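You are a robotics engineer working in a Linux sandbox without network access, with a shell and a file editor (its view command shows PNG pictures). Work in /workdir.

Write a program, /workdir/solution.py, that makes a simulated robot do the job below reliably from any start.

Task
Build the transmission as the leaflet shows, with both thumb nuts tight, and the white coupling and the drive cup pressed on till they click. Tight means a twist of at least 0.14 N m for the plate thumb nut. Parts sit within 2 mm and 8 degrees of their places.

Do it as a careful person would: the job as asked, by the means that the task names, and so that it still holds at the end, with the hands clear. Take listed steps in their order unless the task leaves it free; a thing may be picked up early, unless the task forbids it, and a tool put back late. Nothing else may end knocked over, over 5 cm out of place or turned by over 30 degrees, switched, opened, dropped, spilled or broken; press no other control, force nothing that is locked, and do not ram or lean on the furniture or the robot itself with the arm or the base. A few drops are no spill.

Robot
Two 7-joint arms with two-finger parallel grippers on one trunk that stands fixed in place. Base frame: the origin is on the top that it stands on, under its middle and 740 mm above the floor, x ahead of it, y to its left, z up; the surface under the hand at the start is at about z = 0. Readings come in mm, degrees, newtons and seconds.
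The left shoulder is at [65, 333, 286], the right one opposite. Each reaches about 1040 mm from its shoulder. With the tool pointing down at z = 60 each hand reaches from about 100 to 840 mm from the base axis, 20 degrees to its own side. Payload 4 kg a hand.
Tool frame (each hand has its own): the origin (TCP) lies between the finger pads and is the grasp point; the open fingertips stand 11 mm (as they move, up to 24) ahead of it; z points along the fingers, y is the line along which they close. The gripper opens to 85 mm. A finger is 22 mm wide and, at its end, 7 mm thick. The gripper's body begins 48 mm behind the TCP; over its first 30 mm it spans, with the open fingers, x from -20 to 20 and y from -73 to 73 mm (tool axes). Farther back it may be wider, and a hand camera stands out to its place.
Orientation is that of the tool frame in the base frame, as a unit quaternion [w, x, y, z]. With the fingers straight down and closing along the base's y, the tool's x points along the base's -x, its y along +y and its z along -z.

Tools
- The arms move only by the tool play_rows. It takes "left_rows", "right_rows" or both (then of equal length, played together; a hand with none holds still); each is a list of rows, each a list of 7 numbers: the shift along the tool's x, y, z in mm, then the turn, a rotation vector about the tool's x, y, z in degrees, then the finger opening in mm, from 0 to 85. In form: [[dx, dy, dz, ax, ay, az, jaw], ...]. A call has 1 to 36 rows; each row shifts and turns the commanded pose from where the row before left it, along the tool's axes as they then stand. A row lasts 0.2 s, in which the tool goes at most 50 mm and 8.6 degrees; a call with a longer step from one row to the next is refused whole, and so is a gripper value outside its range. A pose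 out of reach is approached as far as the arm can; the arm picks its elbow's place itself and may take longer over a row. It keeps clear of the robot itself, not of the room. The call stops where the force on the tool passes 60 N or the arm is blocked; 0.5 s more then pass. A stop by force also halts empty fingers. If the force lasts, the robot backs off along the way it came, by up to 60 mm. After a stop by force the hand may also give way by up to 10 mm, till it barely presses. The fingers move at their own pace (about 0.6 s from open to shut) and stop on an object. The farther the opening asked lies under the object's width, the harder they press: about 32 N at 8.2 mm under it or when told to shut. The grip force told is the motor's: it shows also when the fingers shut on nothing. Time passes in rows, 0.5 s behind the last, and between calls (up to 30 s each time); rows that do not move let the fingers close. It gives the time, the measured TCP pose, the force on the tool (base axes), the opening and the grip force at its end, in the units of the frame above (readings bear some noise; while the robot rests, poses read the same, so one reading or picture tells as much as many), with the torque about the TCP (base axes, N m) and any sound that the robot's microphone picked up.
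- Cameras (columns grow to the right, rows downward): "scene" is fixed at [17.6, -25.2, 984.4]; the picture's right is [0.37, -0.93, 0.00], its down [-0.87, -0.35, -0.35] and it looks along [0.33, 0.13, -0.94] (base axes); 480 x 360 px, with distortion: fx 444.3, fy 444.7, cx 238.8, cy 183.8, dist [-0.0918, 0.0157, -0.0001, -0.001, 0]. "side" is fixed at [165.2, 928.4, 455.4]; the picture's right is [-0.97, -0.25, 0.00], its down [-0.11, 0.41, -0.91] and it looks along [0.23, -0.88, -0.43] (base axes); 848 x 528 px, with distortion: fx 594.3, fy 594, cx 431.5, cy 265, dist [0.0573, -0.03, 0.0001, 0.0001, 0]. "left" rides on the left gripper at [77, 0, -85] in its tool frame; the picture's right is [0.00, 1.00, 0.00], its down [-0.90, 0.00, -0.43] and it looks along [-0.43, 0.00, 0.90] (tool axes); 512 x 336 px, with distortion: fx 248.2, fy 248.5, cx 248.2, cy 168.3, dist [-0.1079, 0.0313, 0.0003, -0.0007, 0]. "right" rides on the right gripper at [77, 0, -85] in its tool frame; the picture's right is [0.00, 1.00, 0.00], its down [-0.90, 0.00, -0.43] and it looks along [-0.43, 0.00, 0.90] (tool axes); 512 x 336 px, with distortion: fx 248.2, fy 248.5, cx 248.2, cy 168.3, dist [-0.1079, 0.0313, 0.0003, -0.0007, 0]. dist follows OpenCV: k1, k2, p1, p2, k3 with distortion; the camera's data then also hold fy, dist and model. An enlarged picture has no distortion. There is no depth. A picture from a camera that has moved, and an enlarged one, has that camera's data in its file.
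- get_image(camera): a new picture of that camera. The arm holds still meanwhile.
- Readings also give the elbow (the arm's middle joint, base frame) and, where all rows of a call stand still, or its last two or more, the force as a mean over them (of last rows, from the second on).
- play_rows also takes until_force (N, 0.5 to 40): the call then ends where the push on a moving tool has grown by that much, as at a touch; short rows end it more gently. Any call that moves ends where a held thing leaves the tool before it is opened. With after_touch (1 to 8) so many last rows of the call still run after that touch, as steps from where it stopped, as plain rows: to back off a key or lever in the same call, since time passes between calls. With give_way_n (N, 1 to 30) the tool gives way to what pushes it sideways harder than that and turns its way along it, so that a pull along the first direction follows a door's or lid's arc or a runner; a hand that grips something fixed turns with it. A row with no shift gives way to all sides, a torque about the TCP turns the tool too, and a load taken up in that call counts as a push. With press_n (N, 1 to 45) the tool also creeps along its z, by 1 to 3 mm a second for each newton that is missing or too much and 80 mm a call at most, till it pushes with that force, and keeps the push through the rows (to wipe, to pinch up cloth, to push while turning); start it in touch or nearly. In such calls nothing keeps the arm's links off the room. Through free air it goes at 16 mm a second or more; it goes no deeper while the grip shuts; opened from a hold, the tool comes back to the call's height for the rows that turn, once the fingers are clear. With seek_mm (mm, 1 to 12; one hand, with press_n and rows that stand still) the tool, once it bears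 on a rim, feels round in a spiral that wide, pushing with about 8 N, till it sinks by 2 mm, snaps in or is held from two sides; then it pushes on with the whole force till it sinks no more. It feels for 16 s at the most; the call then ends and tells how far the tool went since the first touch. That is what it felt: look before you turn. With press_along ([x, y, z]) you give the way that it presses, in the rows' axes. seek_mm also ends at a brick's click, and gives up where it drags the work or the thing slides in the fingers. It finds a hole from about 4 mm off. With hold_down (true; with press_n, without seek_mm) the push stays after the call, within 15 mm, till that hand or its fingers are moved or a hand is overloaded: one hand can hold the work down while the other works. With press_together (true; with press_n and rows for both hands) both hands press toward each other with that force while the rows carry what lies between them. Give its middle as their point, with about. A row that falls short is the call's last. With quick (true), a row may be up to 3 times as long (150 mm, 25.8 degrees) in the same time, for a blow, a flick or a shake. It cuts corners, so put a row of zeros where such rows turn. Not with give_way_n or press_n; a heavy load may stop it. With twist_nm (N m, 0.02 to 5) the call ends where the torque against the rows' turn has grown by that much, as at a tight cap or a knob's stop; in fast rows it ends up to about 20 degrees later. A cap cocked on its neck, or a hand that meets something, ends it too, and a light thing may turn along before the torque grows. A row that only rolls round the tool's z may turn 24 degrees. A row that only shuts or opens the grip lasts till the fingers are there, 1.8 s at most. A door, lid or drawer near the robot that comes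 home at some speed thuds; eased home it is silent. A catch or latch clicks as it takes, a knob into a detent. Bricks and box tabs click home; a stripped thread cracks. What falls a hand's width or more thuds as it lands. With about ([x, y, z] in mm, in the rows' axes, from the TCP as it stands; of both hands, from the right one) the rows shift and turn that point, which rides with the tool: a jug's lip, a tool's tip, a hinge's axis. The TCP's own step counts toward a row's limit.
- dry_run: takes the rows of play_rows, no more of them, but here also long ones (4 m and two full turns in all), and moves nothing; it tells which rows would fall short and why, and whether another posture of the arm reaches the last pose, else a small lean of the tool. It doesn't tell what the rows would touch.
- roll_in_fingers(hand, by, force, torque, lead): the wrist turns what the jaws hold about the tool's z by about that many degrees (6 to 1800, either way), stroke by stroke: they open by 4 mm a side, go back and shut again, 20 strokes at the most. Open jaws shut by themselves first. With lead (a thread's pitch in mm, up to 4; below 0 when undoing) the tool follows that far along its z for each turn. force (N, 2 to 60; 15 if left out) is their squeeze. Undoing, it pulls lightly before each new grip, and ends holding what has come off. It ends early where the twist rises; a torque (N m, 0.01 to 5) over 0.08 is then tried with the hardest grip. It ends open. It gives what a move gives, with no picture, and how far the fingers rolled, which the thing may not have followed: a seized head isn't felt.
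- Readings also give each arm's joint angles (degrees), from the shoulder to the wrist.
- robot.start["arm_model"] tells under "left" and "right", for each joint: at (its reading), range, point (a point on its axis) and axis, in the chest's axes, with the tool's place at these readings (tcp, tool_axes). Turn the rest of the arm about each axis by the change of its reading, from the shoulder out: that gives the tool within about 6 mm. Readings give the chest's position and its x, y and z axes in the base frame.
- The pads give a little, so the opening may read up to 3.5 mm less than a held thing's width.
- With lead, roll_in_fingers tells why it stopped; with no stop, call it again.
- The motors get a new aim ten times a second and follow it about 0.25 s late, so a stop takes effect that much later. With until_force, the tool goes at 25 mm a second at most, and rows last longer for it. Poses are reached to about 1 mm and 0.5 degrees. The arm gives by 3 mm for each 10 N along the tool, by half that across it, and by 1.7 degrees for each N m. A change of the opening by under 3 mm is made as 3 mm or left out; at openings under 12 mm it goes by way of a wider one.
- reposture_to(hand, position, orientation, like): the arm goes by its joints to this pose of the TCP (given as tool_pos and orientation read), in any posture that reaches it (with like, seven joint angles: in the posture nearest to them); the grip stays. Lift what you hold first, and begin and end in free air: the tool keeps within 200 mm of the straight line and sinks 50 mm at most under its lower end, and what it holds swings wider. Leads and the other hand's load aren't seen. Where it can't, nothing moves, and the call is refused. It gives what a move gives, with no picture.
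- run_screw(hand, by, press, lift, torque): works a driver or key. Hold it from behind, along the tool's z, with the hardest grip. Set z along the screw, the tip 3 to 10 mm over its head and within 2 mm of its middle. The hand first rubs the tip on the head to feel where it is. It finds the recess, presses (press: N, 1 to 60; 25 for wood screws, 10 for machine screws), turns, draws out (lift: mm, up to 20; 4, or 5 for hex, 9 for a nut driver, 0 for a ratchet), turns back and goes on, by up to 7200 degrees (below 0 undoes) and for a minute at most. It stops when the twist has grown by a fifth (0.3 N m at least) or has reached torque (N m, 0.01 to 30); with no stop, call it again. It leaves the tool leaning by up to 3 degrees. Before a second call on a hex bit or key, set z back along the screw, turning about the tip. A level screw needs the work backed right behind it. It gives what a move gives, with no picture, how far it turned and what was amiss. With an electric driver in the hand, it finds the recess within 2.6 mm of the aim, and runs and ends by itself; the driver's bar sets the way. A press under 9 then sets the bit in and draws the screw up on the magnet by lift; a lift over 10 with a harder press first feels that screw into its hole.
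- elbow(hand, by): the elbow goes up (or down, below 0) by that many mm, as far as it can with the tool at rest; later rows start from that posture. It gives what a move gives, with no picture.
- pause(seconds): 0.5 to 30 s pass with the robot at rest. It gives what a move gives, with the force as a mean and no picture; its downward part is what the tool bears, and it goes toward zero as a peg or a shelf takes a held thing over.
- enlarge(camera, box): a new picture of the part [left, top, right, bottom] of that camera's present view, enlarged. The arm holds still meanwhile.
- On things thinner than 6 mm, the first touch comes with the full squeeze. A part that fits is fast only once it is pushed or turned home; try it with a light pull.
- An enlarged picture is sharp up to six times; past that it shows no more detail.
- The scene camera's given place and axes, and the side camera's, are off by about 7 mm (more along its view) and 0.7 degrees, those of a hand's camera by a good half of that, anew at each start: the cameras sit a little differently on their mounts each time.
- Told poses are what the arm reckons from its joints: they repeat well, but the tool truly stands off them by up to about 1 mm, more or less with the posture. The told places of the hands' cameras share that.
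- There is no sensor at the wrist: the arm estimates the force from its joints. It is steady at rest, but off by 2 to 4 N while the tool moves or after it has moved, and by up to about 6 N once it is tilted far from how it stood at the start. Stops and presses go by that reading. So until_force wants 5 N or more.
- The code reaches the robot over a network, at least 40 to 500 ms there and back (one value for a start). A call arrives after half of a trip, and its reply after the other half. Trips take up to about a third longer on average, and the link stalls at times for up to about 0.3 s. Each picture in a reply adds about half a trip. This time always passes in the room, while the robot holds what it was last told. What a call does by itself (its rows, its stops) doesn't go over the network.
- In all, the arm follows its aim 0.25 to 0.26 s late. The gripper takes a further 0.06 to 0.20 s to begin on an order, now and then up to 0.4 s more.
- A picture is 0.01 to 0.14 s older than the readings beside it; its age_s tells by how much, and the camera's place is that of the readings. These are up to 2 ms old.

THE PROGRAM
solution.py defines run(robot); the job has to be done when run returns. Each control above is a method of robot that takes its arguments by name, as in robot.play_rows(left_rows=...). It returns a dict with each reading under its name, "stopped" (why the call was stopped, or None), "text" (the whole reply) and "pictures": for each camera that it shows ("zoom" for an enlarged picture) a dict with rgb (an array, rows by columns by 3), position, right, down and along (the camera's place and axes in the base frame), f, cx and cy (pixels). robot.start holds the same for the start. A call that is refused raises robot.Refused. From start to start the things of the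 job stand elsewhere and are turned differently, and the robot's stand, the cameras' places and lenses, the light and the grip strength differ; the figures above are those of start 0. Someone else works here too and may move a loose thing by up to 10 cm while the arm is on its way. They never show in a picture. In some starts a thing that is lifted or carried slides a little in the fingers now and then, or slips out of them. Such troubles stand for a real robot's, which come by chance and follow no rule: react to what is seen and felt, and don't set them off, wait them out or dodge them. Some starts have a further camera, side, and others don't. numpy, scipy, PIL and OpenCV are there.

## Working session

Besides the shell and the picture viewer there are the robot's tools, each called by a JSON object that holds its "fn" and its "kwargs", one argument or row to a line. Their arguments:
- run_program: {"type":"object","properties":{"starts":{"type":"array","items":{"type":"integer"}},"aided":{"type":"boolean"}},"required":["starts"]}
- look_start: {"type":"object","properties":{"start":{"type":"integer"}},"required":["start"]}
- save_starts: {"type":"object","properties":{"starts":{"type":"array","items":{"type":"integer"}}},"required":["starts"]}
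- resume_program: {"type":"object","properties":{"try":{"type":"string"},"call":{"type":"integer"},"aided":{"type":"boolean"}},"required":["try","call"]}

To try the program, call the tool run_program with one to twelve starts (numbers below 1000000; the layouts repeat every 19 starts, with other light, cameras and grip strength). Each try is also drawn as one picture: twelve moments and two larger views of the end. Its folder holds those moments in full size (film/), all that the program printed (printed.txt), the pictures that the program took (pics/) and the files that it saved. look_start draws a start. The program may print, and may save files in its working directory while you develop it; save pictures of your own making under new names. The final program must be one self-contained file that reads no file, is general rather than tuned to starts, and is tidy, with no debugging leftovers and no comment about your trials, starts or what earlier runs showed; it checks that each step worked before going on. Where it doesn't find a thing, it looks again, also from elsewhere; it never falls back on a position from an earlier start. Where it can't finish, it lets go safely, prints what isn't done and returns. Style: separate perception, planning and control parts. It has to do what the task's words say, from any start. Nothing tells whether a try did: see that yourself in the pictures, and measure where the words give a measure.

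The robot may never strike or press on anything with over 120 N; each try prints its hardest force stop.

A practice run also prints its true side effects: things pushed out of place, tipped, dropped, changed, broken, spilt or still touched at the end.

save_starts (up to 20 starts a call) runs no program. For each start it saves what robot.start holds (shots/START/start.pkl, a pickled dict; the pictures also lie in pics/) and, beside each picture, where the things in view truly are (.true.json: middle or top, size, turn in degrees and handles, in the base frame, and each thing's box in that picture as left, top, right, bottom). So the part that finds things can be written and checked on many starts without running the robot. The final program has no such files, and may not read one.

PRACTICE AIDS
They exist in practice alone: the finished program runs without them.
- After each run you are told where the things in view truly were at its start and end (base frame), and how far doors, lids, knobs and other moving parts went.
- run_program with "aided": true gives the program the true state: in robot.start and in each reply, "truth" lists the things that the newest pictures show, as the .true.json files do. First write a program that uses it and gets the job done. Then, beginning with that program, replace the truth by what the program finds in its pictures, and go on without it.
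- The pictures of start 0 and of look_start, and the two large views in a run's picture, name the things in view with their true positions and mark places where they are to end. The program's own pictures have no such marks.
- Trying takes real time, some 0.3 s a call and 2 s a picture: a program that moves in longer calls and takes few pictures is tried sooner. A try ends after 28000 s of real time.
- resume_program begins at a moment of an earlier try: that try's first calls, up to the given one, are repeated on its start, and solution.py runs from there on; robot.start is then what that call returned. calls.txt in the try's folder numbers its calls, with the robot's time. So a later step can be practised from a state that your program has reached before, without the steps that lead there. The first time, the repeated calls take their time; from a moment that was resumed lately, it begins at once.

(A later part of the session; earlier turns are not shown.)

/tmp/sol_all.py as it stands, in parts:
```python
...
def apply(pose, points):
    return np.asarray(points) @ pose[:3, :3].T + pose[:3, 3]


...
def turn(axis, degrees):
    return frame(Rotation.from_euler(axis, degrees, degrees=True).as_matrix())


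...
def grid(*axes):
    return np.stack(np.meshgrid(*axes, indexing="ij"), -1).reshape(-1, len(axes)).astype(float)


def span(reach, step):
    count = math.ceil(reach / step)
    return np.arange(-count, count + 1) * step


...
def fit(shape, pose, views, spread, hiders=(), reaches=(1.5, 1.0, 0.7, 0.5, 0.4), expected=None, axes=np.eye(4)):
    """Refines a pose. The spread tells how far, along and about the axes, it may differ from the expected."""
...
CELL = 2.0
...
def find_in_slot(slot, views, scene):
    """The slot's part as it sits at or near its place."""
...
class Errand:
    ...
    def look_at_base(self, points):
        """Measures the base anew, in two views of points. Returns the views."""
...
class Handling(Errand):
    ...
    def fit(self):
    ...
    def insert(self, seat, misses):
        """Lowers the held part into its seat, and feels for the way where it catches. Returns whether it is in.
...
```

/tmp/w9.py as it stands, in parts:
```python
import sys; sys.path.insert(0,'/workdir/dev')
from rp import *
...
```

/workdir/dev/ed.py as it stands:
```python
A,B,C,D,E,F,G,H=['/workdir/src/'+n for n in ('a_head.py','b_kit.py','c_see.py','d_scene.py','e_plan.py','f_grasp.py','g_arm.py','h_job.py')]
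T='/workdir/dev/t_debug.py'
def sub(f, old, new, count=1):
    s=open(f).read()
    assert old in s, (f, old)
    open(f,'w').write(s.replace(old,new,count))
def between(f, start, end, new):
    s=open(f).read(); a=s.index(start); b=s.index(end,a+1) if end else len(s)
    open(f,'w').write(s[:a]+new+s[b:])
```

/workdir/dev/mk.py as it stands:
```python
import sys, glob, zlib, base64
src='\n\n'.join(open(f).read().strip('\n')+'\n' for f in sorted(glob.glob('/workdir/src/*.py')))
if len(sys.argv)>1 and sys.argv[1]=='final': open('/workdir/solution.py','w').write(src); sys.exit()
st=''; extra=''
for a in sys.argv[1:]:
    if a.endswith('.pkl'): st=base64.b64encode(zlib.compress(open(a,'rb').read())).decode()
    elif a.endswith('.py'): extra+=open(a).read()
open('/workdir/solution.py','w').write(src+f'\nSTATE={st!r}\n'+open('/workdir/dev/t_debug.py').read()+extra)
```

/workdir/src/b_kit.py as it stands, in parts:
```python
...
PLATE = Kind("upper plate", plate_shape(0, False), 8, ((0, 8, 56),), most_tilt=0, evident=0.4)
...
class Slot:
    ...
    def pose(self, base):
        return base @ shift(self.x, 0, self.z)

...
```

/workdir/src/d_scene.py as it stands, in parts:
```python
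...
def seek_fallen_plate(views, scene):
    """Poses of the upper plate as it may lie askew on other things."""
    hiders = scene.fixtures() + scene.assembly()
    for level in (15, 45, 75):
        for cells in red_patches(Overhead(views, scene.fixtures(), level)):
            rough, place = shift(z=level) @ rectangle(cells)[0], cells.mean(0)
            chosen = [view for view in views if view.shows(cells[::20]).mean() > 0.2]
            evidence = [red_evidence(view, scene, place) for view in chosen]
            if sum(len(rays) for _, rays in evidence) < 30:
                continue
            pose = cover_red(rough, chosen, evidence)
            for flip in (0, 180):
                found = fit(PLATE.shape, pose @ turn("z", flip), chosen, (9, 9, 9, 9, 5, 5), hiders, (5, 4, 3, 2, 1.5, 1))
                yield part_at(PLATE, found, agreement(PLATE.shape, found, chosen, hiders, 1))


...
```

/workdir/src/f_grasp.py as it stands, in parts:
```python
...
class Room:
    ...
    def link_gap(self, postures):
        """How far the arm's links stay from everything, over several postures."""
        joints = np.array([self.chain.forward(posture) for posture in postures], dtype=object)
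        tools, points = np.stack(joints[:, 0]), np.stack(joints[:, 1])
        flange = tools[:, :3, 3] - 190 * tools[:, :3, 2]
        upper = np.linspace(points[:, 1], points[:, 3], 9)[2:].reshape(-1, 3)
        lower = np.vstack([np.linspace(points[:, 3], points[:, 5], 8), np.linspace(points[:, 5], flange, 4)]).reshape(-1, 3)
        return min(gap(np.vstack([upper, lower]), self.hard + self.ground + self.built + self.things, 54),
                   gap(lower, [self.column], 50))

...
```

```bash
cd /workdir; awk 'length>120{print FILENAME":"FNR": "$0}' src/*.py; python3 -m pyflakes --version 2>/dev/null; python3 dev/mk.py final; python3 -m pyflakes solution.py 2>/dev/null | head
```

```text
src/d_scene.py:107:         xs, ys = np.arange(max(low[0], -40), min(high[0], 760), CELL), np.arange(max(low[1], -800), min(high[1], 800), CELL)
src/d_scene.py:262:                 found = fit(PLATE.shape, pose @ turn("z", flip), chosen, (9, 9, 9, 9, 5, 5), hiders, (5, 4, 3, 2, 1.5, 1))
src/f_grasp.py:43:         lower = np.vstack([np.linspace(points[:, 3], points[:, 5], 8), np.linspace(points[:, 5], flange, 4)]).reshape(-1, 3)
src/h_job.py:48:         views = self.look_at_base(apply(slot.pose(scene.base), grid(span(reach, reach), (-32, 0, 32), (0, kind.height))))
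```

```bash
cd /workdir/dev; cat > /tmp/e7.py <<'E'
import sys; sys.path.insert(0,'/workdir/dev')
from ed import *
sub(D,'''        xs, ys = np.arange(max(low[0], -40), min(high[0], 760), CELL), np.arange(max(low[1], -800), min(high[1], 800), CELL)
''','''        xs = np.arange(max(low[0], -40), min(high[0], 760), CELL)
        ys = np.arange(max(low[1], -800), min(high[1], 800), CELL)
''')
sub(D,'''            for flip in (0, 180):
                found = fit(PLATE.shape, pose @ turn("z", flip), chosen, (9,''','''            for start in (pose, pose @ turn("z", 180)):
                found = fit(PLATE.shape, start, chosen, (9,''')
sub(F,'''        lower = np.vstack([np.linspace(points[:, 3], points[:, 5], 8), np.linspace(points[:, 5], flange, 4)]).reshape(-1, 3)
''','''        lower = np.vstack([*np.linspace(points[:, 3], points[:, 5], 8), *np.linspace(points[:, 5], flange, 4)])
''')
sub(F,'upper = np.linspace(points[:, 1], points[:, 3], 9)[2:].reshape(-1, 3)','upper = np.vstack(np.linspace(points[:, 1], points[:, 3], 9)[2:])')
sub(H,'''        views = self.look_at_base(apply(slot.pose(scene.base), grid(span(reach, reach), (-32, 0, 32), (0, kind.height))))
        found = find_in_slot(slot, views, scene)
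''','''        around = apply(slot.pose(scene.base), grid(span(reach, reach), (-32, 0, 32), (0, kind.height)))
        found = find_in_slot(slot, self.look_at_base(around), scene)
''')
E
python3 /tmp/e7.py; cd ..; cat > /tmp/cfg.py <<'E'

RATE, SEED, WHEN = 0.2, 11, (2, 3, 3, 4, 4, 4, 5, 5)
KINDS = {'upper plate': 0.35, 'bearing': 0.4}
E
python3 dev/mk.py /tmp/cfg.py dev/t_drop.py; export OMP_NUM_THREADS=1; cd dev; python3 /tmp/w9.py 1; cat reg.py | head -30
```

```text
['bearing [369.4 -22.   11.5] L89 s0.36']
5s ('right', 75, 38, np.float64(8.2), None, 'pick lean', 16, 'place', array([217.53,  80.  ,  10.65]), 45)
# regression of the first survey against the truth:  reg.py RUNPREFIX...
from rp import *
import json
from multiprocessing import Pool
NAME={'sealed bearing':'bearing','pillar sleeve':'sleeve','plate thumb nut':'thumb nut'}
def truth(lay):
    T={}
    for f in glob.glob(f'/workdir/shots/{lay}/pics/*.true.json'):
        d=json.load(open(f))
        for t in (d if isinstance(d,list) else d.get('things',d)):
            if 'centre' in t: T[(t['name'],tuple(t['centre']))]=t
    return list(T.values())
def one(d):
    f=sorted(glob.glob(d+'/d00*_over.pkl'))
    if not f: return ''
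    views,(scene,*_)=load(f[0]); lay=int(d.split('start')[-1])%19; T=truth(lay)
    t0=time.process_time(); look_over(scene,views); out=[]; low=[]
    for p in scene.loose:
        near=[t for t in T if np.linalg.norm(np.array(t['centre'])-p.middle)<7]
        ok=near and (p.kind.name.split()[0] in NAME.get(near[0]['name'],near[0]['name'])) or p.kind is CUP and not near
        if not ok: out.append('FALSE '+pp(p))
        elif p.score<0.42 or lean(p.pose)>10: low.append(f'{p.kind.name[:9]} {p.score:.2f}'+'L'*(lean(p.pose)>10))
    return f"{d.split('/')[-1]} lay{lay} {time.process_time()-t0:.0f}s miss {[k.name for k in (*ROUND_KINDS,PLATE) if scene.missing(k)]} {out} low: {', '.join(low)}"
if __name__=='__main__':
    ds=[d for a in sys.argv[1:] for d in sorted(glob.glob(f'/workdir/runs/{a}*'))]
    with Pool(2) as p:
        for r in p.imap(one,ds): print(r,flush=True)
```

```bash
cd /workdir/dev; export OMP_NUM_THREADS=1 OPENBLAS_NUM_THREADS=1; timeout 570 python3 reg.py 021 020
```

```text
021_start100 lay5 33s miss [] [] low: small gea 0.58L
021_start101 lay6 31s miss [] [] low: 
021_start102 lay7 33s miss [] [] low: sleeve 0.40
021_start103 lay8 22s miss [] [] low: sleeve 0.50L
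021_start104 lay9 30s miss [] [] low: coupling 0.40, small gea 0.36L
021_start105 lay10 36s miss [] [] low: drive cup 0.41, sleeve 0.40L
021_start106 lay11 44s miss [] [] low: coupling 0.41, thumb nut 0.40L
021_start107 lay12 19s miss [] [] low: 
021_start108 lay13 28s miss [] [] low: sleeve 0.37L
021_start109 lay14 29s miss [] ['FALSE coupling [ 202.4 -420.1    7. ] L0 s0.55'] low: 
021_start110 lay15 31s miss [] [] low: sleeve 0.41, sleeve 0.35
021_start111 lay16 23s miss [] [] low: 
020_start53 lay15 15s miss [] [] low: 
020_start54 lay16 30s miss [] [] low: sleeve 0.39
020_start55 lay17 24s miss [] [] low: 
020_start56 lay18 23s miss [] [] low: 
020_start57 lay0 13s miss [] [] low: 
020_start58 lay1 31s miss [] [] low: sleeve 0.50L, large gea 0.34
020_start59 lay2 27s miss [] [] low: coupling 0.38
020_start60 lay3 31s miss [] [] low: drive cup 0.42, sleeve 0.37L
020_start61 lay4 33s miss [] [] low: 
020_start62 lay5 28s miss [] [] low: small gea 0.58L
020_start63 lay6 28s miss [] [] low: 
020_start64 lay7 16s miss [] [] low: 
```

{"fn": "run_program", "kwargs": {
  "starts": [65,66,67,68,69,70,71,72],
  "aided": true
}}

```text
start 65: the program ran to its end; ended at 1915 s after 1461 calls; force stops 0; side effects: none; picture: runs/024_start65/film.png
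truly, at the start (base frame, mm): transmission base middle [288.0, 34.0, 35.0], turned -90.0 degrees; sealed bearing middle [246.0, 325.0, 18.0], turned -90.0 degrees; sealed bearing middle [246.0, 269.0, 18.0], turned -90.0 degrees; sealed bearing middle [246.0, 213.0, 18.0], turned -90.0 degrees; sealed bearing middle [194.0, 325.0, 18.0], turned -90.0 degrees; sealed bearing middle [194.0, 269.0, 18.0], turned -90.0 degrees; sealed bearing middle [194.0, 213.0, 18.0], turned -90.0 degrees; small gear middle [439.0, 327.0, 28.0], turned 67.0 degrees; idler gear middle [340.0, 229.0, 31.0], turned -127.0 degrees; large gear middle [147.0, 91.0, 28.0], turned -153.0 degrees; pillar sleeve middle [245.0, 403.0, 8.0], turned 4.0 degrees; pillar sleeve middle [205.0, 132.0, 16.0], turned -134.0 degrees; upper plate middle [348.0, -201.0, 19.0], turned -90.0 degrees; plate thumb nut middle [405.0, 1.0, 7.0], turned -54.0 degrees; plate thumb nut middle [142.0, 1.0, 7.0], turned -84.0 degrees; motor coupling middle [269.0, -117.0, 15.0], turned 69.0 degrees
truly, at the end (base frame, mm): transmission base middle [288.0, 34.0, 35.0], turned -90.0 degrees; sealed bearing middle [288.0, 73.0, 24.0], turned -104.0 degrees; sealed bearing middle [180.0, 78.0, 4.0], turned -88.0 degrees; sealed bearing middle [288.0, 45.0, 24.0], turned -107.0 degrees; sealed bearing middle [194.0, 325.0, 18.0], turned -90.0 degrees; sealed bearing middle [288.0, 74.0, 67.0], turned -135.0 degrees; sealed bearing middle [288.0, 5.0, 24.0], turned -105.0 degrees; small gear middle [288.0, 74.0, 46.0], turned 20.0 degrees; idler gear middle [289.0, 45.0, 42.0], turned -170.0 degrees; large gear middle [288.0, 5.0, 46.0], turned -168.0 degrees; pillar sleeve middle [288.0, -40.0, 40.0], turned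 176.0 degrees; pillar sleeve middle [289.0, 108.0, 40.0], turned -149.0 degrees; upper plate middle [288.0, 35.0, 59.0], turned -90.0 degrees; plate thumb nut middle [405.0, 1.0, 7.0], turned -54.0 degrees; plate thumb nut middle [142.0, 1.0, 7.0], turned -84.0 degrees; motor coupling middle [269.0, -117.0, 15.0], turned 69.0 degrees
                                                                                                                                                                                                                                                                                                                                                                                                                                                                                                                                                                                                                                                                                                                                                                                                                                                                                                                                                                                                                                                                                                                                                                                                                                                                                                                                                                                                                                                                                                                                                                                                                                                                                                                                                                                                                                                                                                                                                                                                                                                                                                                                               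      
TROUBLES 20 ['149:lower axle bearing:forced drop', '247:idler gear:forced drop', '422:upper plate:forced drop', "438:upper plate:the upper plate can't be gripped where it seems to lie", '575:upper motor bearing:the bearing is not in its place', '634:upper motor bearing:the bearing is not in its place', '693:upper motor bearing:the bearing is not in its place', '752:upper motor bearing:the bearing is not in its place'] cpu 252

start 66: the program ran to its end; ended at 1481 s after 770 calls; force stops 0; side effects: none; picture: runs/024_start66/film.png
truly, at the start (base frame, mm): transmission base middle [341.0, 0.0, 35.0], turned -89.0 degrees; sealed bearing middle [280.0, 287.0, 18.0], turned -88.0 degrees; sealed bearing middle [281.0, 231.0, 18.0], turned -88.0 degrees; sealed bearing middle [283.0, 175.0, 18.0], turned -88.0 degrees; sealed bearing middle [228.0, 285.0, 18.0], turned -88.0 degrees; sealed bearing middle [229.0, 229.0, 18.0], turned -88.0 degrees; sealed bearing middle [231.0, 173.0, 18.0], turned -88.0 degrees; small gear middle [212.0, 140.0, 18.0], turned 92.0 degrees; idler gear middle [198.0, -75.0, 24.0], turned -56.0 degrees; large gear middle [241.0, 41.0, 28.0], turned 102.0 degrees; pillar sleeve middle [261.0, 326.0, 23.0], turned 87.0 degrees; pillar sleeve middle [316.0, 176.0, 23.0], turned 92.0 degrees; upper plate middle [399.0, -236.0, 19.0], turned -88.0 degrees; plate thumb nut middle [447.0, -32.0, 7.0], turned 72.0 degrees; plate thumb nut middle [137.0, -159.0, 7.0], turned 123.0 degrees; motor coupling middle [82.0, -214.0, 8.0], turned -8.0 degrees
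truly, at the end (base frame, mm): transmission base middle [341.0, 0.0, 35.0], turned -89.0 degrees; sealed bearing middle [341.0, 11.0, 24.0], turned -104.0 degrees; sealed bearing middle [341.0, 11.0, 62.0], turned -104.0 degrees; sealed bearing middle [341.0, -30.0, 62.0], turned -104.0 degrees; sealed bearing middle [340.0, 39.0, 24.0], turned -103.0 degrees; sealed bearing middle [341.0, -29.0, 24.0], turned -138.0 degrees; sealed bearing middle [341.0, 39.0, 62.0], turned -104.0 degrees; small gear middle [340.0, 39.0, 46.0], turned 46.0 degrees; idler gear middle [341.0, 11.0, 42.0], turned -71.0 degrees; large gear middle [341.0, -29.0, 46.0], turned 87.0 degrees; pillar sleeve middle [339.0, 74.0, 39.0], turned 74.0 degrees; pillar sleeve middle [343.0, -74.0, 39.0], turned 63.0 degrees; upper plate middle [341.0, 0.0, 59.0], turned -89.0 degrees; plate thumb nut middle [339.0, 74.0, 69.0], turned -83.0 degrees; plate thumb nut middle [343.0, -74.0, 69.0], turned -10.0 degrees; motor coupling middle [340.0, 39.0, 74.0], turned 39.0 degrees
                                                                                                                                                                                                                                                                                                                                                                                                                                                                                                                                                                                                                                                                                                                                                                                                                                                                                                                                                                                                                                                                                                                                                                                                                                                                                                                                                                                     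                                                                                                                                                                                                                                                                                                                                                                                                                                                                                                                                                                                                                                                                                                                                                                                                                                                                                                                                                                                       
TROUBLES 4 ['151:lower axle bearing:forced drop', '232:small gear:forced drop', '448:upper motor bearing:forced drop', '663:drive cup:the left arm was stopped: stopped (left hand): the held thing left the'] cpu 203

start 67: the program ran to its end; ended at 1302 s after 672 calls; force stops 0; side effects: none; picture: runs/024_start67/film.png
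truly, at the start (base frame, mm): transmission base middle [338.0, 34.0, 35.0], turned -90.0 degrees; sealed bearing middle [296.0, 325.0, 18.0], turned -90.0 degrees; sealed bearing middle [296.0, 269.0, 18.0], turned -90.0 degrees; sealed bearing middle [296.0, 213.0, 18.0], turned -90.0 degrees; sealed bearing middle [244.0, 325.0, 18.0], turned -90.0 degrees; sealed bearing middle [244.0, 269.0, 18.0], turned -90.0 degrees; sealed bearing middle [244.0, 213.0, 18.0], turned -90.0 degrees; small gear middle [455.0, -14.0, 28.0], turned 92.0 degrees; idler gear middle [214.0, 381.0, 24.0], turned -100.0 degrees; large gear middle [215.0, -17.0, 28.0], turned 4.0 degrees; pillar sleeve middle [262.0, 135.0, 16.0], turned 23.0 degrees; pillar sleeve middle [302.0, 408.0, 8.0], turned -180.0 degrees; upper plate middle [394.0, -194.0, 19.0], turned -94.0 degrees; plate thumb nut middle [410.0, 114.0, 7.0], turned 60.0 degrees; plate thumb nut middle [233.0, 85.0, 7.0], turned 10.0 degrees; motor coupling middle [198.0, -268.0, 15.0], turned -166.0 degrees
truly, at the end (base frame, mm): transmission base middle [338.0, 34.0, 35.0], turned -90.0 degrees; sealed bearing middle [338.0, 72.0, 24.0], turned -105.0 degrees; sealed bearing middle [338.0, 5.0, 24.0], turned -105.0 degrees; sealed bearing middle [338.0, 72.0, 62.0], turned -73.0 degrees; sealed bearing middle [337.0, 45.0, 24.0], turned -105.0 degrees; sealed bearing middle [338.0, 4.0, 62.0], turned -120.0 degrees; sealed bearing middle [337.0, 45.0, 62.0], turned -105.0 degrees; small gear middle [338.0, 72.0, 46.0], turned 107.0 degrees; idler gear middle [337.0, 45.0, 42.0], turned -130.0 degrees; large gear middle [338.0, 4.0, 46.0], turned -10.0 degrees; pillar sleeve middle [338.0, 108.0, 39.0], turned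 23.0 degrees; pillar sleeve middle [338.0, -40.0, 39.0], turned -69.0 degrees; upper plate middle [338.0, 33.0, 59.0], turned -90.0 degrees; plate thumb nut middle [338.0, -40.0, 69.0], turned -108.0 degrees; plate thumb nut middle [338.0, 108.0, 69.0], turned -172.0 degrees; motor coupling middle [338.0, 72.0, 74.0], turned -141.0 degrees
                                                                                                                                                                                                                                                                                                                                                                                                                                                                                                                                                                                                                                                                                                                                                                                                                                                                                                                                                                                                                                                                                                                                                                                                                                                                                                                                                                                                                                                                                                                                                                                                                                                                                                                                                                                                                                                                                                                                                                                                                                                                                                                                         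                                                                                                                                                                                                                                                                                                                                                         
TROUBLES 2 ['149:lower axle bearing:forced drop', '395:upper motor bearing:forced drop'] cpu 119

start 68: the program ran to its end; ended at 1866 s after 951 calls; force stops 0; side effects: none; picture: runs/024_start68/film.png
truly, at the start (base frame, mm): transmission base middle [338.0, -16.0, 35.0], turned -90.0 degrees; sealed bearing middle [296.0, 275.0, 18.0], turned -90.0 degrees; sealed bearing middle [296.0, 219.0, 18.0], turned -90.0 degrees; sealed bearing middle [296.0, 163.0, 18.0], turned -90.0 degrees; sealed bearing middle [244.0, 275.0, 18.0], turned -90.0 degrees; sealed bearing middle [244.0, 219.0, 18.0], turned -90.0 degrees; sealed bearing middle [244.0, 163.0, 18.0], turned -90.0 degrees; small gear middle [173.0, 364.0, 28.0], turned 122.0 degrees; idler gear middle [298.0, 387.0, 24.0], turned 141.0 degrees; large gear middle [198.0, -51.0, 28.0], turned -75.0 degrees; pillar sleeve middle [114.0, 265.0, 16.0], turned -169.0 degrees; pillar sleeve middle [547.0, 274.0, 16.0], turned 32.0 degrees; upper plate middle [398.0, -251.0, 19.0], turned -90.0 degrees; plate thumb nut middle [282.0, -357.0, 11.0], turned 67.0 degrees; plate thumb nut middle [251.0, 63.0, 7.0], turned -55.0 degrees; motor coupling middle [252.0, -53.0, 8.0], turned -179.0 degrees
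truly, at the end (base frame, mm): transmission base middle [338.0, -16.0, 35.0], turned -90.0 degrees; sealed bearing middle [338.0, -45.0, 62.0], turned -179.0 degrees; sealed bearing middle [338.0, -5.0, 24.0], turned -106.0 degrees; sealed bearing middle [338.0, 23.0, 24.0], turned -60.0 degrees; sealed bearing middle [338.0, -45.0, 24.0], turned -121.0 degrees; sealed bearing middle [338.0, -5.0, 62.0], turned -71.0 degrees; sealed bearing middle [338.0, 22.0, 62.0], turned -101.0 degrees; small gear middle [338.0, 23.0, 46.0], turned 80.0 degrees; idler gear middle [338.0, -5.0, 42.0], turned 100.0 degrees; large gear middle [338.0, -45.0, 46.0], turned -90.0 degrees; pillar sleeve middle [338.0, -90.0, 39.0], turned 176.0 degrees; pillar sleeve middle [338.0, 57.0, 39.0], turned 17.0 degrees; upper plate middle [338.0, -16.0, 59.0], turned -90.0 degrees; plate thumb nut middle [338.0, -90.0, 69.0], turned -14.0 degrees; plate thumb nut middle [338.0, 58.0, 69.0], turned 122.0 degrees; motor coupling middle [338.0, 23.0, 74.0], turned -144.0 degrees
                                                                                                                                                                                                                                                                                                                                                                                                                                                                                                                                                                                                                                                                                                                                                                                                                                                                                                                                                                                                                                                                                                                                                                                                                                                                                                                                                                               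                                                                                                                                                                                                                                                                                                                                                                                                                                                                                                                                                                                                                                                                                                                                                  
TROUBLES 10 ['96:lower motor bearing:forced drop', '137:lower idler bearing:the fingers did not get hold of the bearing', '388:upper plate:forced drop', "404:upper plate:the upper plate can't be gripped where it seems to lie", '541:upper motor bearing:forced drop', '609:upper idler bearing:forced drop', '636:upper idler bearing:the bearing is not in its place', "636:upper idler bearing:the bearing can't be gripped where it seems to lie"] cpu 370

start 69: the program ran to its end; ended at 1396 s after 784 calls; force stops 0; side effects: none; picture: runs/024_start69/film.png
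truly, at the start (base frame, mm): transmission base middle [293.0, -49.0, 35.0], turned -90.0 degrees; sealed bearing middle [246.0, 225.0, 18.0], turned -90.0 degrees; sealed bearing middle [246.0, 169.0, 18.0], turned -90.0 degrees; sealed bearing middle [246.0, 113.0, 18.0], turned -90.0 degrees; sealed bearing middle [194.0, 225.0, 18.0], turned -90.0 degrees; sealed bearing middle [194.0, 169.0, 18.0], turned -90.0 degrees; sealed bearing middle [194.0, 113.0, 18.0], turned -90.0 degrees; small gear middle [489.0, 270.0, 28.0], turned -70.0 degrees; idler gear middle [46.0, 227.0, 24.0], turned -66.0 degrees; large gear middle [465.0, 203.0, 28.0], turned 179.0 degrees; pillar sleeve middle [147.0, -19.0, 16.0], turned -98.0 degrees; pillar sleeve middle [160.0, 129.0, 23.0], turned 79.0 degrees; upper plate middle [337.0, -289.0, 19.0], turned -86.0 degrees; plate thumb nut middle [184.0, -273.0, 14.0], turned 18.0 degrees; plate thumb nut middle [122.0, -143.0, 7.0], turned 27.0 degrees; motor coupling middle [464.0, -321.0, 8.0], turned 89.0 degrees
truly, at the end (base frame, mm): transmission base middle [293.0, -49.0, 35.0], turned -90.0 degrees; sealed bearing middle [293.0, -39.0, 62.0], turned -70.0 degrees; sealed bearing middle [293.0, -79.0, 24.0], turned -121.0 degrees; sealed bearing middle [293.0, -11.0, 24.0], turned -45.0 degrees; sealed bearing middle [293.0, -39.0, 24.0], turned -105.0 degrees; sealed bearing middle [293.0, -79.0, 62.0], turned -122.0 degrees; sealed bearing middle [293.0, -10.0, 62.0], turned -165.0 degrees; small gear middle [293.0, -10.0, 46.0], turned -113.0 degrees; idler gear middle [293.0, -39.0, 42.0], turned -125.0 degrees; large gear middle [293.0, -79.0, 46.0], turned 179.0 degrees; pillar sleeve middle [294.0, -123.0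, 39.0], turned -128.0 degrees; pillar sleeve middle [292.0, 24.0, 39.0], turned 64.0 degrees; upper plate middle [293.0, -49.0, 59.0], turned -90.0 degrees; plate thumb nut middle [293.0, -123.0, 69.0], turned -123.0 degrees; plate thumb nut middle [292.0, 25.0, 69.0], turned -96.0 degrees; motor coupling middle [293.0, -10.0, 74.0], turned 133.0 degrees
                                                                                                                                                                                                                                                                                                                                                                                                                                                                                                                                                                                                                                                                                                                                                                                                                                                                                                                                                                                                                                                                                                                                                                                                                                                                                                                                                                                                                                                                                                                                                                                                                                                                                                                                                                                                                                                                                                                                                                                                                                                                                                                          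                                                                                                                                                                                                                               
TROUBLES 4 ['118:lower idler bearing:the right arm was stopped: stopped (right hand): the held thing left t', '187:lower axle bearing:forced drop', '416:upper motor bearing:forced drop', '532:upper idler bearing:forced drop'] cpu 146

start 70: the program ran to its end; ended at 3696 s after 1791 calls; force stops 0; side effects: none; picture: runs/024_start70/film.png
truly, at the start (base frame, mm): transmission base middle [323.0, 90.0, 35.0], turned -104.0 degrees; sealed bearing middle [296.0, 375.0, 18.0], turned -90.0 degrees; sealed bearing middle [296.0, 319.0, 18.0], turned -90.0 degrees; sealed bearing middle [296.0, 263.0, 18.0], turned -90.0 degrees; sealed bearing middle [244.0, 375.0, 18.0], turned -90.0 degrees; sealed bearing middle [244.0, 319.0, 18.0], turned -90.0 degrees; sealed bearing middle [244.0, 263.0, 18.0], turned -90.0 degrees; small gear middle [193.0, 179.0, 28.0], turned 175.0 degrees; idler gear middle [226.0, 478.0, 24.0], turned 172.0 degrees; large gear middle [539.0, 353.0, 28.0], turned -6.0 degrees; pillar sleeve middle [183.0, 279.0, 8.0], turned 93.0 degrees; pillar sleeve middle [420.0, 20.0, 16.0], turned -46.0 degrees; upper plate middle [400.0, -150.0, 19.0], turned -90.0 degrees; plate thumb nut middle [164.0, -271.0, 7.0], turned 43.0 degrees; plate thumb nut middle [120.0, -236.0, 7.0], turned 4.0 degrees; motor coupling middle [250.0, -184.0, 15.0], turned -121.0 degrees
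truly, at the end (base frame, mm): transmission base middle [322.0, 90.0, 35.0], turned -103.0 degrees; sealed bearing middle [325.0, 101.0, 62.0], turned -179.0 degrees; sealed bearing middle [315.0, 62.0, 24.0], turned -105.0 degrees; sealed bearing middle [331.0, 128.0, 62.0], turned -107.0 degrees; sealed bearing middle [315.0, 62.0, 62.0], turned -180.0 degrees; sealed bearing middle [331.0, 128.0, 24.0], turned -106.0 degrees; sealed bearing middle [325.0, 101.0, 24.0], turned -105.0 degrees; small gear middle [331.0, 128.0, 46.0], turned 160.0 degrees; idler gear middle [325.0, 101.0, 42.0], turned -174.0 degrees; large gear middle [315.0, 62.0, 46.0], turned -50.0 degrees; pillar sleeve middle [305.0, 18.0, 39.0], turned -159.0 degrees; pillar sleeve middle [339.0, 162.0, 39.0], turned 9.0 degrees; upper plate middle [322.0, 90.0, 59.0], turned -104.0 degrees; plate thumb nut middle [339.0, 162.0, 69.0], turned -71.0 degrees; plate thumb nut middle [305.0, 18.0, 69.0], turned -173.0 degrees; motor coupling middle [250.0, -184.0, 15.0], turned -121.0 degrees
                                                                                                                                                                                                                                                                                                                                                                                                                                                                                                                                                                                                                                                                                                                                                                                                                                                                                                                                                                                                                                                                                                                                                                                                                                                                                                                                                                     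                                                                                                                                                                                                                                                                                                                                                                                                                                                                                                                                                                                                                                                                                                                                       
TROUBLES 21 ['172:small gear:the small gear has been moved', '302:sleeve at the motor end:forced drop', '358:sleeve at the axle end:the sleeve has been moved', '386:sleeve at the axle end:the sleeve has been moved', '455:upper plate:forced drop', "471:upper plate:the upper plate can't be gripped where it seems to lie", '590:upper idler bearing:the fingers did not get hold of the bearing', '657:upper axle bearing:the fingers did not get hold of the bearing'] cpu 1318

start 71: the program crashed; ended at 64 s after 48 calls; force stops 0; side effects: none; picture: runs/024_start71/film.png
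truly, at the start (base frame, mm): transmission base middle [365.0, -114.0, 35.0], turned -83.0 degrees; sealed bearing middle [296.0, 175.0, 18.0], turned -90.0 degrees; sealed bearing middle [296.0, 119.0, 18.0], turned -90.0 degrees; sealed bearing middle [296.0, 63.0, 18.0], turned -90.0 degrees; sealed bearing middle [244.0, 175.0, 18.0], turned -90.0 degrees; sealed bearing middle [244.0, 119.0, 18.0], turned -90.0 degrees; sealed bearing middle [244.0, 63.0, 18.0], turned -90.0 degrees; small gear middle [331.0, 24.0, 35.0], turned -109.0 degrees; idler gear middle [250.0, 260.0, 24.0], turned 82.0 degrees; large gear middle [91.0, 141.0, 28.0], turned -53.0 degrees; pillar sleeve middle [511.0, 236.0, 16.0], turned -91.0 degrees; pillar sleeve middle [397.0, 207.0, 23.0], turned -84.0 degrees; upper plate middle [398.0, -351.0, 19.0], turned -90.0 degrees; plate thumb nut middle [194.0, -89.0, 7.0], turned -64.0 degrees; plate thumb nut middle [201.0, -185.0, 7.0], turned 85.0 degrees; motor coupling middle [204.0, -418.0, 15.0], turned 23.0 degrees
truly, at the end (base frame, mm): transmission base middle [365.0, -114.0, 35.0], turned -83.0 degrees; sealed bearing middle [296.0, 175.0, 18.0], turned -90.0 degrees; sealed bearing middle [296.0, 119.0, 18.0], turned -90.0 degrees; sealed bearing middle [296.0, 63.0, 18.0], turned -90.0 degrees; sealed bearing middle [244.0, 175.0, 18.0], turned -90.0 degrees; sealed bearing middle [244.0, 119.0, 18.0], turned -90.0 degrees; sealed bearing middle [244.0, 63.0, 18.0], turned -90.0 degrees; small gear middle [331.0, 24.0, 35.0], turned -109.0 degrees; idler gear middle [250.0, 260.0, 24.0], turned 82.0 degrees; large gear middle [91.0, 141.0, 28.0], turned -53.0 degrees; pillar sleeve middle [511.0, 236.0, 16.0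], turned -91.0 degrees; pillar sleeve middle [397.0, 207.0, 23.0], turned -84.0 degrees; upper plate middle [398.0, -351.0, 19.0], turned -90.0 degrees; plate thumb nut middle [194.0, -89.0, 7.0], turned -64.0 degrees; plate thumb nut middle [201.0, -185.0, 7.0], turned 85.0 degrees; motor coupling middle [204.0, -418.0, 15.0], turned 23.0 degrees
                                                                                                                                                                                                                                                                                                                                                                                                                                                                                                                                                                                                                                                                                                                                                                                                                                                                                                                                                                                                                                                                                                                                                                                                                                                                                                                             
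TROUBLES 0 [] cpu 4
Traceback (most recent call last):
  File "solution.py", line 2725, in run
    else: _run(robot)
          ~~~~^^^^^^^
  File "solution.py", line 2570, in run
    job.explore()
    ~~~~~~~~~~~^^
  File "solution.py", line 2472, in explore
    scene.base = calibrate(arm.camera, close, scene.base, scene.fixtures())
                 ~~~~~~~~~^^^^^^^^^^^^^^^^^^^^^^^^^^^^^^^^^^^^^^^^^^^^^^^^^
  File "solution.py", line 2650, in g
    r = f(*a, **k); after(r, before, f'{time.process_time()-t0:.1f}s', *a); return r
  File "solution.py", line 749, in calibrate
    rows = np.vstack([np.hstack([np.eye(3)[:, :2], -view.told[:3, :3]]) for view in views])
ValueError: need at least one array to concatenate

start 72: the program ran to its end; ended at 1811 s after 919 calls; force stops 0; side effects: none; picture: runs/024_start72/film.png
truly, at the start (base frame, mm): transmission base middle [328.0, -12.0, 35.0], turned -102.0 degrees; sealed bearing middle [296.0, 275.0, 18.0], turned -90.0 degrees; sealed bearing middle [296.0, 219.0, 18.0], turned -90.0 degrees; sealed bearing middle [296.0, 163.0, 18.0], turned -90.0 degrees; sealed bearing middle [244.0, 275.0, 18.0], turned -90.0 degrees; sealed bearing middle [244.0, 219.0, 18.0], turned -90.0 degrees; sealed bearing middle [244.0, 163.0, 18.0], turned -90.0 degrees; small gear middle [419.0, 346.0, 28.0], turned 162.0 degrees; idler gear middle [507.0, 295.0, 24.0], turned 178.0 degrees; large gear middle [160.0, 240.0, 28.0], turned 55.0 degrees; pillar sleeve middle [360.0, 138.0, 23.0], turned 114.0 degrees; pillar sleeve middle [241.0, 122.0, 23.0], turned 69.0 degrees; upper plate middle [398.0, -251.0, 19.0], turned -90.0 degrees; plate thumb nut middle [276.0, -163.0, 14.0], turned 78.0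 degrees; plate thumb nut middle [289.0, -219.0, 14.0], turned 16.0 degrees; motor coupling middle [245.0, -302.0, 15.0], turned -143.0 degrees
truly, at the end (base frame, mm): transmission base middle [328.0, -12.0, 35.0], turned -102.0 degrees; sealed bearing middle [323.0, -40.0, 24.0], turned -106.0 degrees; sealed bearing middle [337.0, 26.0, 62.0], turned -87.0 degrees; sealed bearing middle [337.0, 26.0, 24.0], turned -75.0 degrees; sealed bearing middle [330.0, -1.0, 24.0], turned -121.0 degrees; sealed bearing middle [331.0, -1.0, 62.0], turned -107.0 degrees; sealed bearing middle [323.0, -41.0, 62.0], turned -107.0 degrees; small gear middle [337.0, 26.0, 46.0], turned 120.0 degrees; idler gear middle [330.0, -2.0, 42.0], turned 129.0 degrees; large gear middle [323.0, -40.0, 46.0], turned 10.0 degrees; pillar sleeve middle [313.0, -85.0, 39.0], turned 6.0 degrees; pillar sleeve middle [345.0, 60.0, 39.0], turned 55.0 degrees; upper plate middle [329.0, -12.0, 59.0], turned -102.0 degrees; plate thumb nut middle [313.0, -84.0, 69.0], turned -72.0 degrees; plate thumb nut middle [344.0, 60.0, 69.0], turned -121.0 degrees; motor coupling middle [337.0, 26.0, 74.0], turned 72.0 degrees
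                                                                                                                                                                                                                                                                                                                                                                                                                                                                                                                                                                                                                                                                                                                                                                                                                                                                                                                                                                                                                                                                                                                                                                                                                                                                                                                                                                                                                                                                                                                                                                                                                                                                                                                                                                                                                                                                                                                                                                                                                                                                                                                                                                                                                         
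TROUBLES 8 ['94:lower motor bearing:forced drop', '143:lower idler bearing:forced drop', '278:idler gear:forced drop', '387:sleeve at the axle end:forced drop', '522:upper idler bearing:forced drop', '578:upper axle bearing:the bearing is not in its place', '762:coupling:forced drop', "828:coupling:the coupling can't be gripped where it seems to lie"] cpu 406
```

```bash
cd /workdir; cut -c1-220 runs/024_start71/printed.txt | grep -v '^ *$' | head -12; tail -8 runs/024_start71/log.txt | cut -c1-200; echo; cut -c1-200 runs/024_start65/printed.txt | grep -v '^ *$' | awk '/^\[4[2-9][0-9] |^\[[56][0-9][0-9] |^upper/' | grep -v " there " | head -70
```

```text
TROUBLES 0 [] cpu 4
Traceback (most recent call last):
  File "solution.py", line 2725, in run
    else: _run(robot)
          ~~~~^^^^^^^
  File "solution.py", line 2570, in run
    job.explore()
    ~~~~~~~~~~~^^
21 t36.5 reposture_to left   {} -> [232.7 329.8 334.6] F[-0.8  0.8  1.8] M[-0.1  -0.49  0.08] w85.3 {}
26 t41.6 reposture_to left   {} -> [520.6 328.8 712.4] F[ 1.8  0.9 -1.1] M[-0.07 -0.03 -0.22] w85.3 {}
27 t42.7 play_rows right [0. 0. 0. 0. 0. 0.] 85.0 {} -> [ 521.6 -328.6  712.1] F[ 0.1  0.7 -0.4] M[-0.24 -0.06 -0.13] w85.3 {}
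28 t45.6 reposture_to right   {} -> [ 404.6 -330.   320.7] F[ 1.9  0.1 -1.2] M[ 0.    0.26 -0.01] w85.3 {}
33 t50.9 reposture_to right   {} -> [ 403.7 -109.8  320.6] F[ 1.4 -0.9 -1.9] M[ 0.08  0.13 -0.07] w85.3 {}
38 t55.3 play_rows right [-177.02   -0.14  -38.09    0.11  -12.93    0.11] 85.0 {} -> [ 222.9 -109.8  335.3] F[ 0.8 -1.1 -0.9] M[ 0.14  0.13 -0.01] w85.3 {}
43 t59.6 reposture_to right   {} -> [ 329.4 -182.4  395.9] F[ 0.   1.  -1.8] M[-0.19 -0.01 -0.02] w85.3 {}
44 t62.2 reposture_to right   {} -> [ 232.7 -329.8  335.8] F[ 1.   0.3 -0.7] M[-0.01  0.14 -0.13] w85.3 {}

upper plate: forced drop
[438 t682]   base d085 0.2s [286.91  33.2    0.15] lean 0.0 hd -90.1 moved [-0.14 -0.26 -0.  ] s0.81
[438 t682]   over d086 22.3s 12 views; missing ['bearing'] new upper plate [214.  35.   9.] L3 s0.59 T;
[438 t682] NO PLAN upper plate 0.5s
upper plate: the upper plate can't be gripped where it seems to lie
[445 t726]   again upper plate d087 0.3s [213.71  35.55   4.47] lean 2.9 hd -88.7 moved [ 0.08  0.19 -0.71] s0.51 truth[upper plate d[-1.34 -0.65  0.47] tilt177]
[461 t748]   base d088 0.2s [286.73  33.36   0.51] lean 0.1 hd -90.0 moved [-0.17  0.16  0.35] s0.76
[461 t748]   over d089 20.8s 12 views; missing ['bearing'] new 
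[461 t748] NO PLAN upper plate 0.4s
[461 t748] DRAG upper plate 0.5s left [213.71  35.11  10.88] [-33.94 -33.94   0.  ] 25
[484 t817]   base d090 0.2s [287.78  34.52  -0.4 ] lean 0.1 hd -90.1 moved [ 1.05  1.16 -0.91] s0.76
[484 t817]   over d091 19.1s 12 views; missing ['bearing'] new upper plate [180.   3.   8.] L3 s0.59 T;
[484 t817] PLAN upper plate 0.5s left from [179.55   3.22   7.51] lean 3 tilt 0 w 56 open 72 cost 8.0 
[489 t850]   again upper plate d092 0.2s [179.74   3.69   3.71] lean 2.8 hd -92.7 moved [0.09 0.31 0.19] s0.43 truth[upper plate d[-0.36  1.52 -0.29] tilt177]
[497 t858]   hand d094 0.2s foot [29.28  0.14 20.15] change [-0.67  0.14  0.38] [ 0.01 -0.17  0.02] s0.40
[501 t862]   base d095 0.2s [287.77  34.5    0.85] lean 0.1 hd -90.2 moved [-0.01 -0.02  1.24] s0.64
[505 t865]   hand d096 0.2s foot [29.1   0.18 20.29] change [-0.18  0.04  0.14] [-0.08 -0.08 -0.  ] s0.41
[505 t865]   seat d097 vs base [-0.    0.01 -0.  ] alone [ 0.   -0.01  0.  ]
[507 t870]   touch upper plate over 12.3 [-0.34 -0.19] F [-0.2 -1.5 -0.7]
[508 t873]   .. play_rows   stopped in row 3 (left hand): it sank and bears again, or is held from two sides; the comm
[508 t873]   touch upper plate over -1.2 [-0.19  1.46] F [-0.5 -2.6  1.1]
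[514 t878]   base d098 0.2s [287.87  34.6    0.53] lean 0.0 hd -90.1 moved [ 0.1   0.1  -0.31] s0.77
[514 t878]   slot d099 0.1s upper plate misfit [ 0.16 -0.45  0.16] s0.41 truth[upper plate d[-0.07  0.76  0.08] tilt180]
[514 t878] PLAN upper motor bearing 2.2s right from [193.93 270.44  17.54] lean 0 tilt 0 w 22 open 38 cost 3.0 
[521 t894]   again bearing d100 0.1s [192.93 268.01  14.14] lean 0.1 hd -0.0 moved [-1.01 -2.43  0.1 ] s0.81 truth[sealed bearing d[-1.07 -0.99 -0.36] tilt0]
[529 t902]   hand d102 0.1s foot [ 0.31  0.15 26.5 ] change [0.34 0.15 0.11] [-0.01  0.15 -0.  ] s0.84
[533 t907]   base d103 0.1s [287.14  33.33  -0.15] lean 0.1 hd -89.7 moved [-0.73 -1.26 -0.68] s0.43
[537 t909]   hand d104 0.1s foot [ 0.3   0.18 26.52] change [-0.01  0.03  0.02] [-0.01  0.1   0.  ] s0.82
[537 t909]   seat d105 vs base [ 0.06 -0.14 -0.04] alone [-0.08 -0.25  0.09]
[539 t914]   touch bearing over 4.1 [-0.01  0.06] F [-1.7  1.1  3.3]
[543 t916]   hand d106 0.1s foot [ 0.29  0.18 26.53] change [-0.01 -0.    0.01] [-0.01  0.03  0.  ] s0.82
[543 t916]   seat d107 vs base [ 0.16 -0.03 -0.06] alone [-0.05 -0.22  0.06]
[545 t921]   touch bearing over 3.9 [-0.12 -0.15] F [-0.3  0.7  2.8]
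[549 t924]   hand d108 0.1s foot [ 0.28  0.17 26.55] change [-0.01 -0.    0.02] [-0.01  0.06  0.  ] s0.82
[549 t924]   seat d109 vs base [ 0.1   0.01 -0.02] alone [ 0.03 -0.01  0.03]
[551 t928]   touch bearing over 4.0 [-0.48  0.08] F [-1.5  1.   3.2]
[555 t930]   hand d110 0.1s foot [ 0.26  0.16 26.56] change [-0.01 -0.01  0.01] [-0.01  0.05  0.  ] s0.80
[555 t930]   seat d111 vs base [-0.1  -0.02  0.08] alone [-0.16 -0.1  -0.06]
[557 t935]   touch bearing over 3.8 [-0.14  0.58] F [-0.6  0.5  3.6]
[561 t937]   hand d112 0.1s foot [ 0.26  0.16 26.58] change [-0.01 -0.    0.02] [-0.01  0.13  0.  ] s0.81
[561 t937]   seat d113 vs base [ 0.05 -0.09 -0.03] alone [ 0.02 -0.07  0.03]
[563 t942]   touch bearing over 4.0 [0.32 0.  ] F [-0.6  0.7  2.4]
[567 t944]   hand d114 0.1s foot [ 0.25  0.17 26.58] change [-0.01  0.01  0.  ] [-0.02  0.01  0.  ] s0.81
[567 t944]   seat d115 vs base [ 0.01 -0.14 -0.03] alone [-0.04 -0.17  0.05]
[569 t949]   touch bearing over 4.2 [-0.11  0.03] F [-1.3  1.4  4.3]
[575 t954]   base d116 0.1s [287.41  33.17   0.29] lean 0.0 hd -89.8 moved [ 0.27 -0.16  0.44] s0.63
[575 t954]   slot d117 0.1s bearing misfit [0.43 4.37 0.62] s0.84 truth[sealed bearing d[-0.88 -0.46  0.17] tilt0]
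upper motor bearing: the bearing is not in its place
[575 t954] PLAN upper motor bearing 1.3s right from [287.12  72.54  67.17] lean 1 tilt 0 w 22 open 38 cost 0.1 
[580 t960]   again bearing d118 0.1s [286.78  72.15  62.14] lean 0.6 hd -89.8 moved [-0.34 -0.42 -1.54] s0.60 truth[sealed bearing d[-1.22 -0.89 -1.36] tilt0]
[588 t967]   hand d120 0.1s foot [-0.11  0.18 26.43] change [-0.34  0.18 -0.16] [-0.   -0.21 -0.  ] s0.82
[592 t970]   base d121 0.1s [287.16  33.02  -0.25] lean 0.1 hd -89.8 moved [-0.24 -0.15 -0.54] s0.47
[596 t973]   hand d122 0.1s foot [-0.1   0.17 26.38] change [ 0.01 -0.02 -0.05] [-0.02 -0.05 -0.  ] s0.81
[596 t973]   seat d123 vs base [-0.07 -0.1   0.01] alone [-0.27 -0.13  0.09]
[598 t978]   touch bearing over 3.6 [-0.06  0.9 ] F [0.2 0.  3. ]
[602 t980]   hand d124 0.1s foot [-0.07  0.17 26.33] change [ 0.03  0.   -0.05] [-0.01 -0.08 -0.  ] s0.82
[602 t980]   seat d125 vs base [ 0.04  0.09 -0.01] alone [ 0.03 -0.01 -0.01]
[604 t984]   touch bearing over 3.8 [0.16 0.26] F [-0.1  0.5  3.2]
[608 t987]   hand d126 0.1s foot [-0.06  0.18 26.29] change [ 0.01  0.01 -0.04] [-0.01 -0.05 -0.  ] s0.82
[608 t987]   seat d127 vs base [-0.04 -0.04  0.04] alone [-0.04 -0.06 -0.03]
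[610 t992]   touch bearing over 3.8 [ 0.25 -0.16] F [-0.7 -0.1  3.1]
[614 t994]   hand d128 0.1s foot [-0.05  0.17 26.25] change [ 0.01 -0.   -0.04] [-0.01 -0.16 -0.  ] s0.82
[614 t994]   seat d129 vs base [ 0.05 -0.08 -0.02] alone [ 0.03 -0.1   0.02]
[616 t999]   touch bearing over 3.7 [ 0.67 -0.47] F [-0.3  0.   3.8]
[620 t1001]   hand d130 0.1s foot [-0.03  0.17 26.22] change [ 0.02  0.   -0.03] [-0.02 -0.02 -0.  ] s0.81
[620 t1001]   seat d131 vs base [0.05 0.09 0.  ] alone [ 0.01 -0.04  0.01]
[622 t1006]   touch bearing over 3.7 [-0.35  0.25] F [-0.1 -0.2  3.8]
[626 t1008]   hand d132 0.1s foot [-0.02  0.18 26.18] change [ 0.01  0.   -0.04] [-0.01 -0.13 -0.  ] s0.82
[626 t1008]   seat d133 vs base [-0.01 -0.04  0.02] alone [-0.04 -0.18  0.01]
[628 t1013]   touch bearing over 3.9 [-0.22  0.09] F [-1.3 -0.1  3.2]
```

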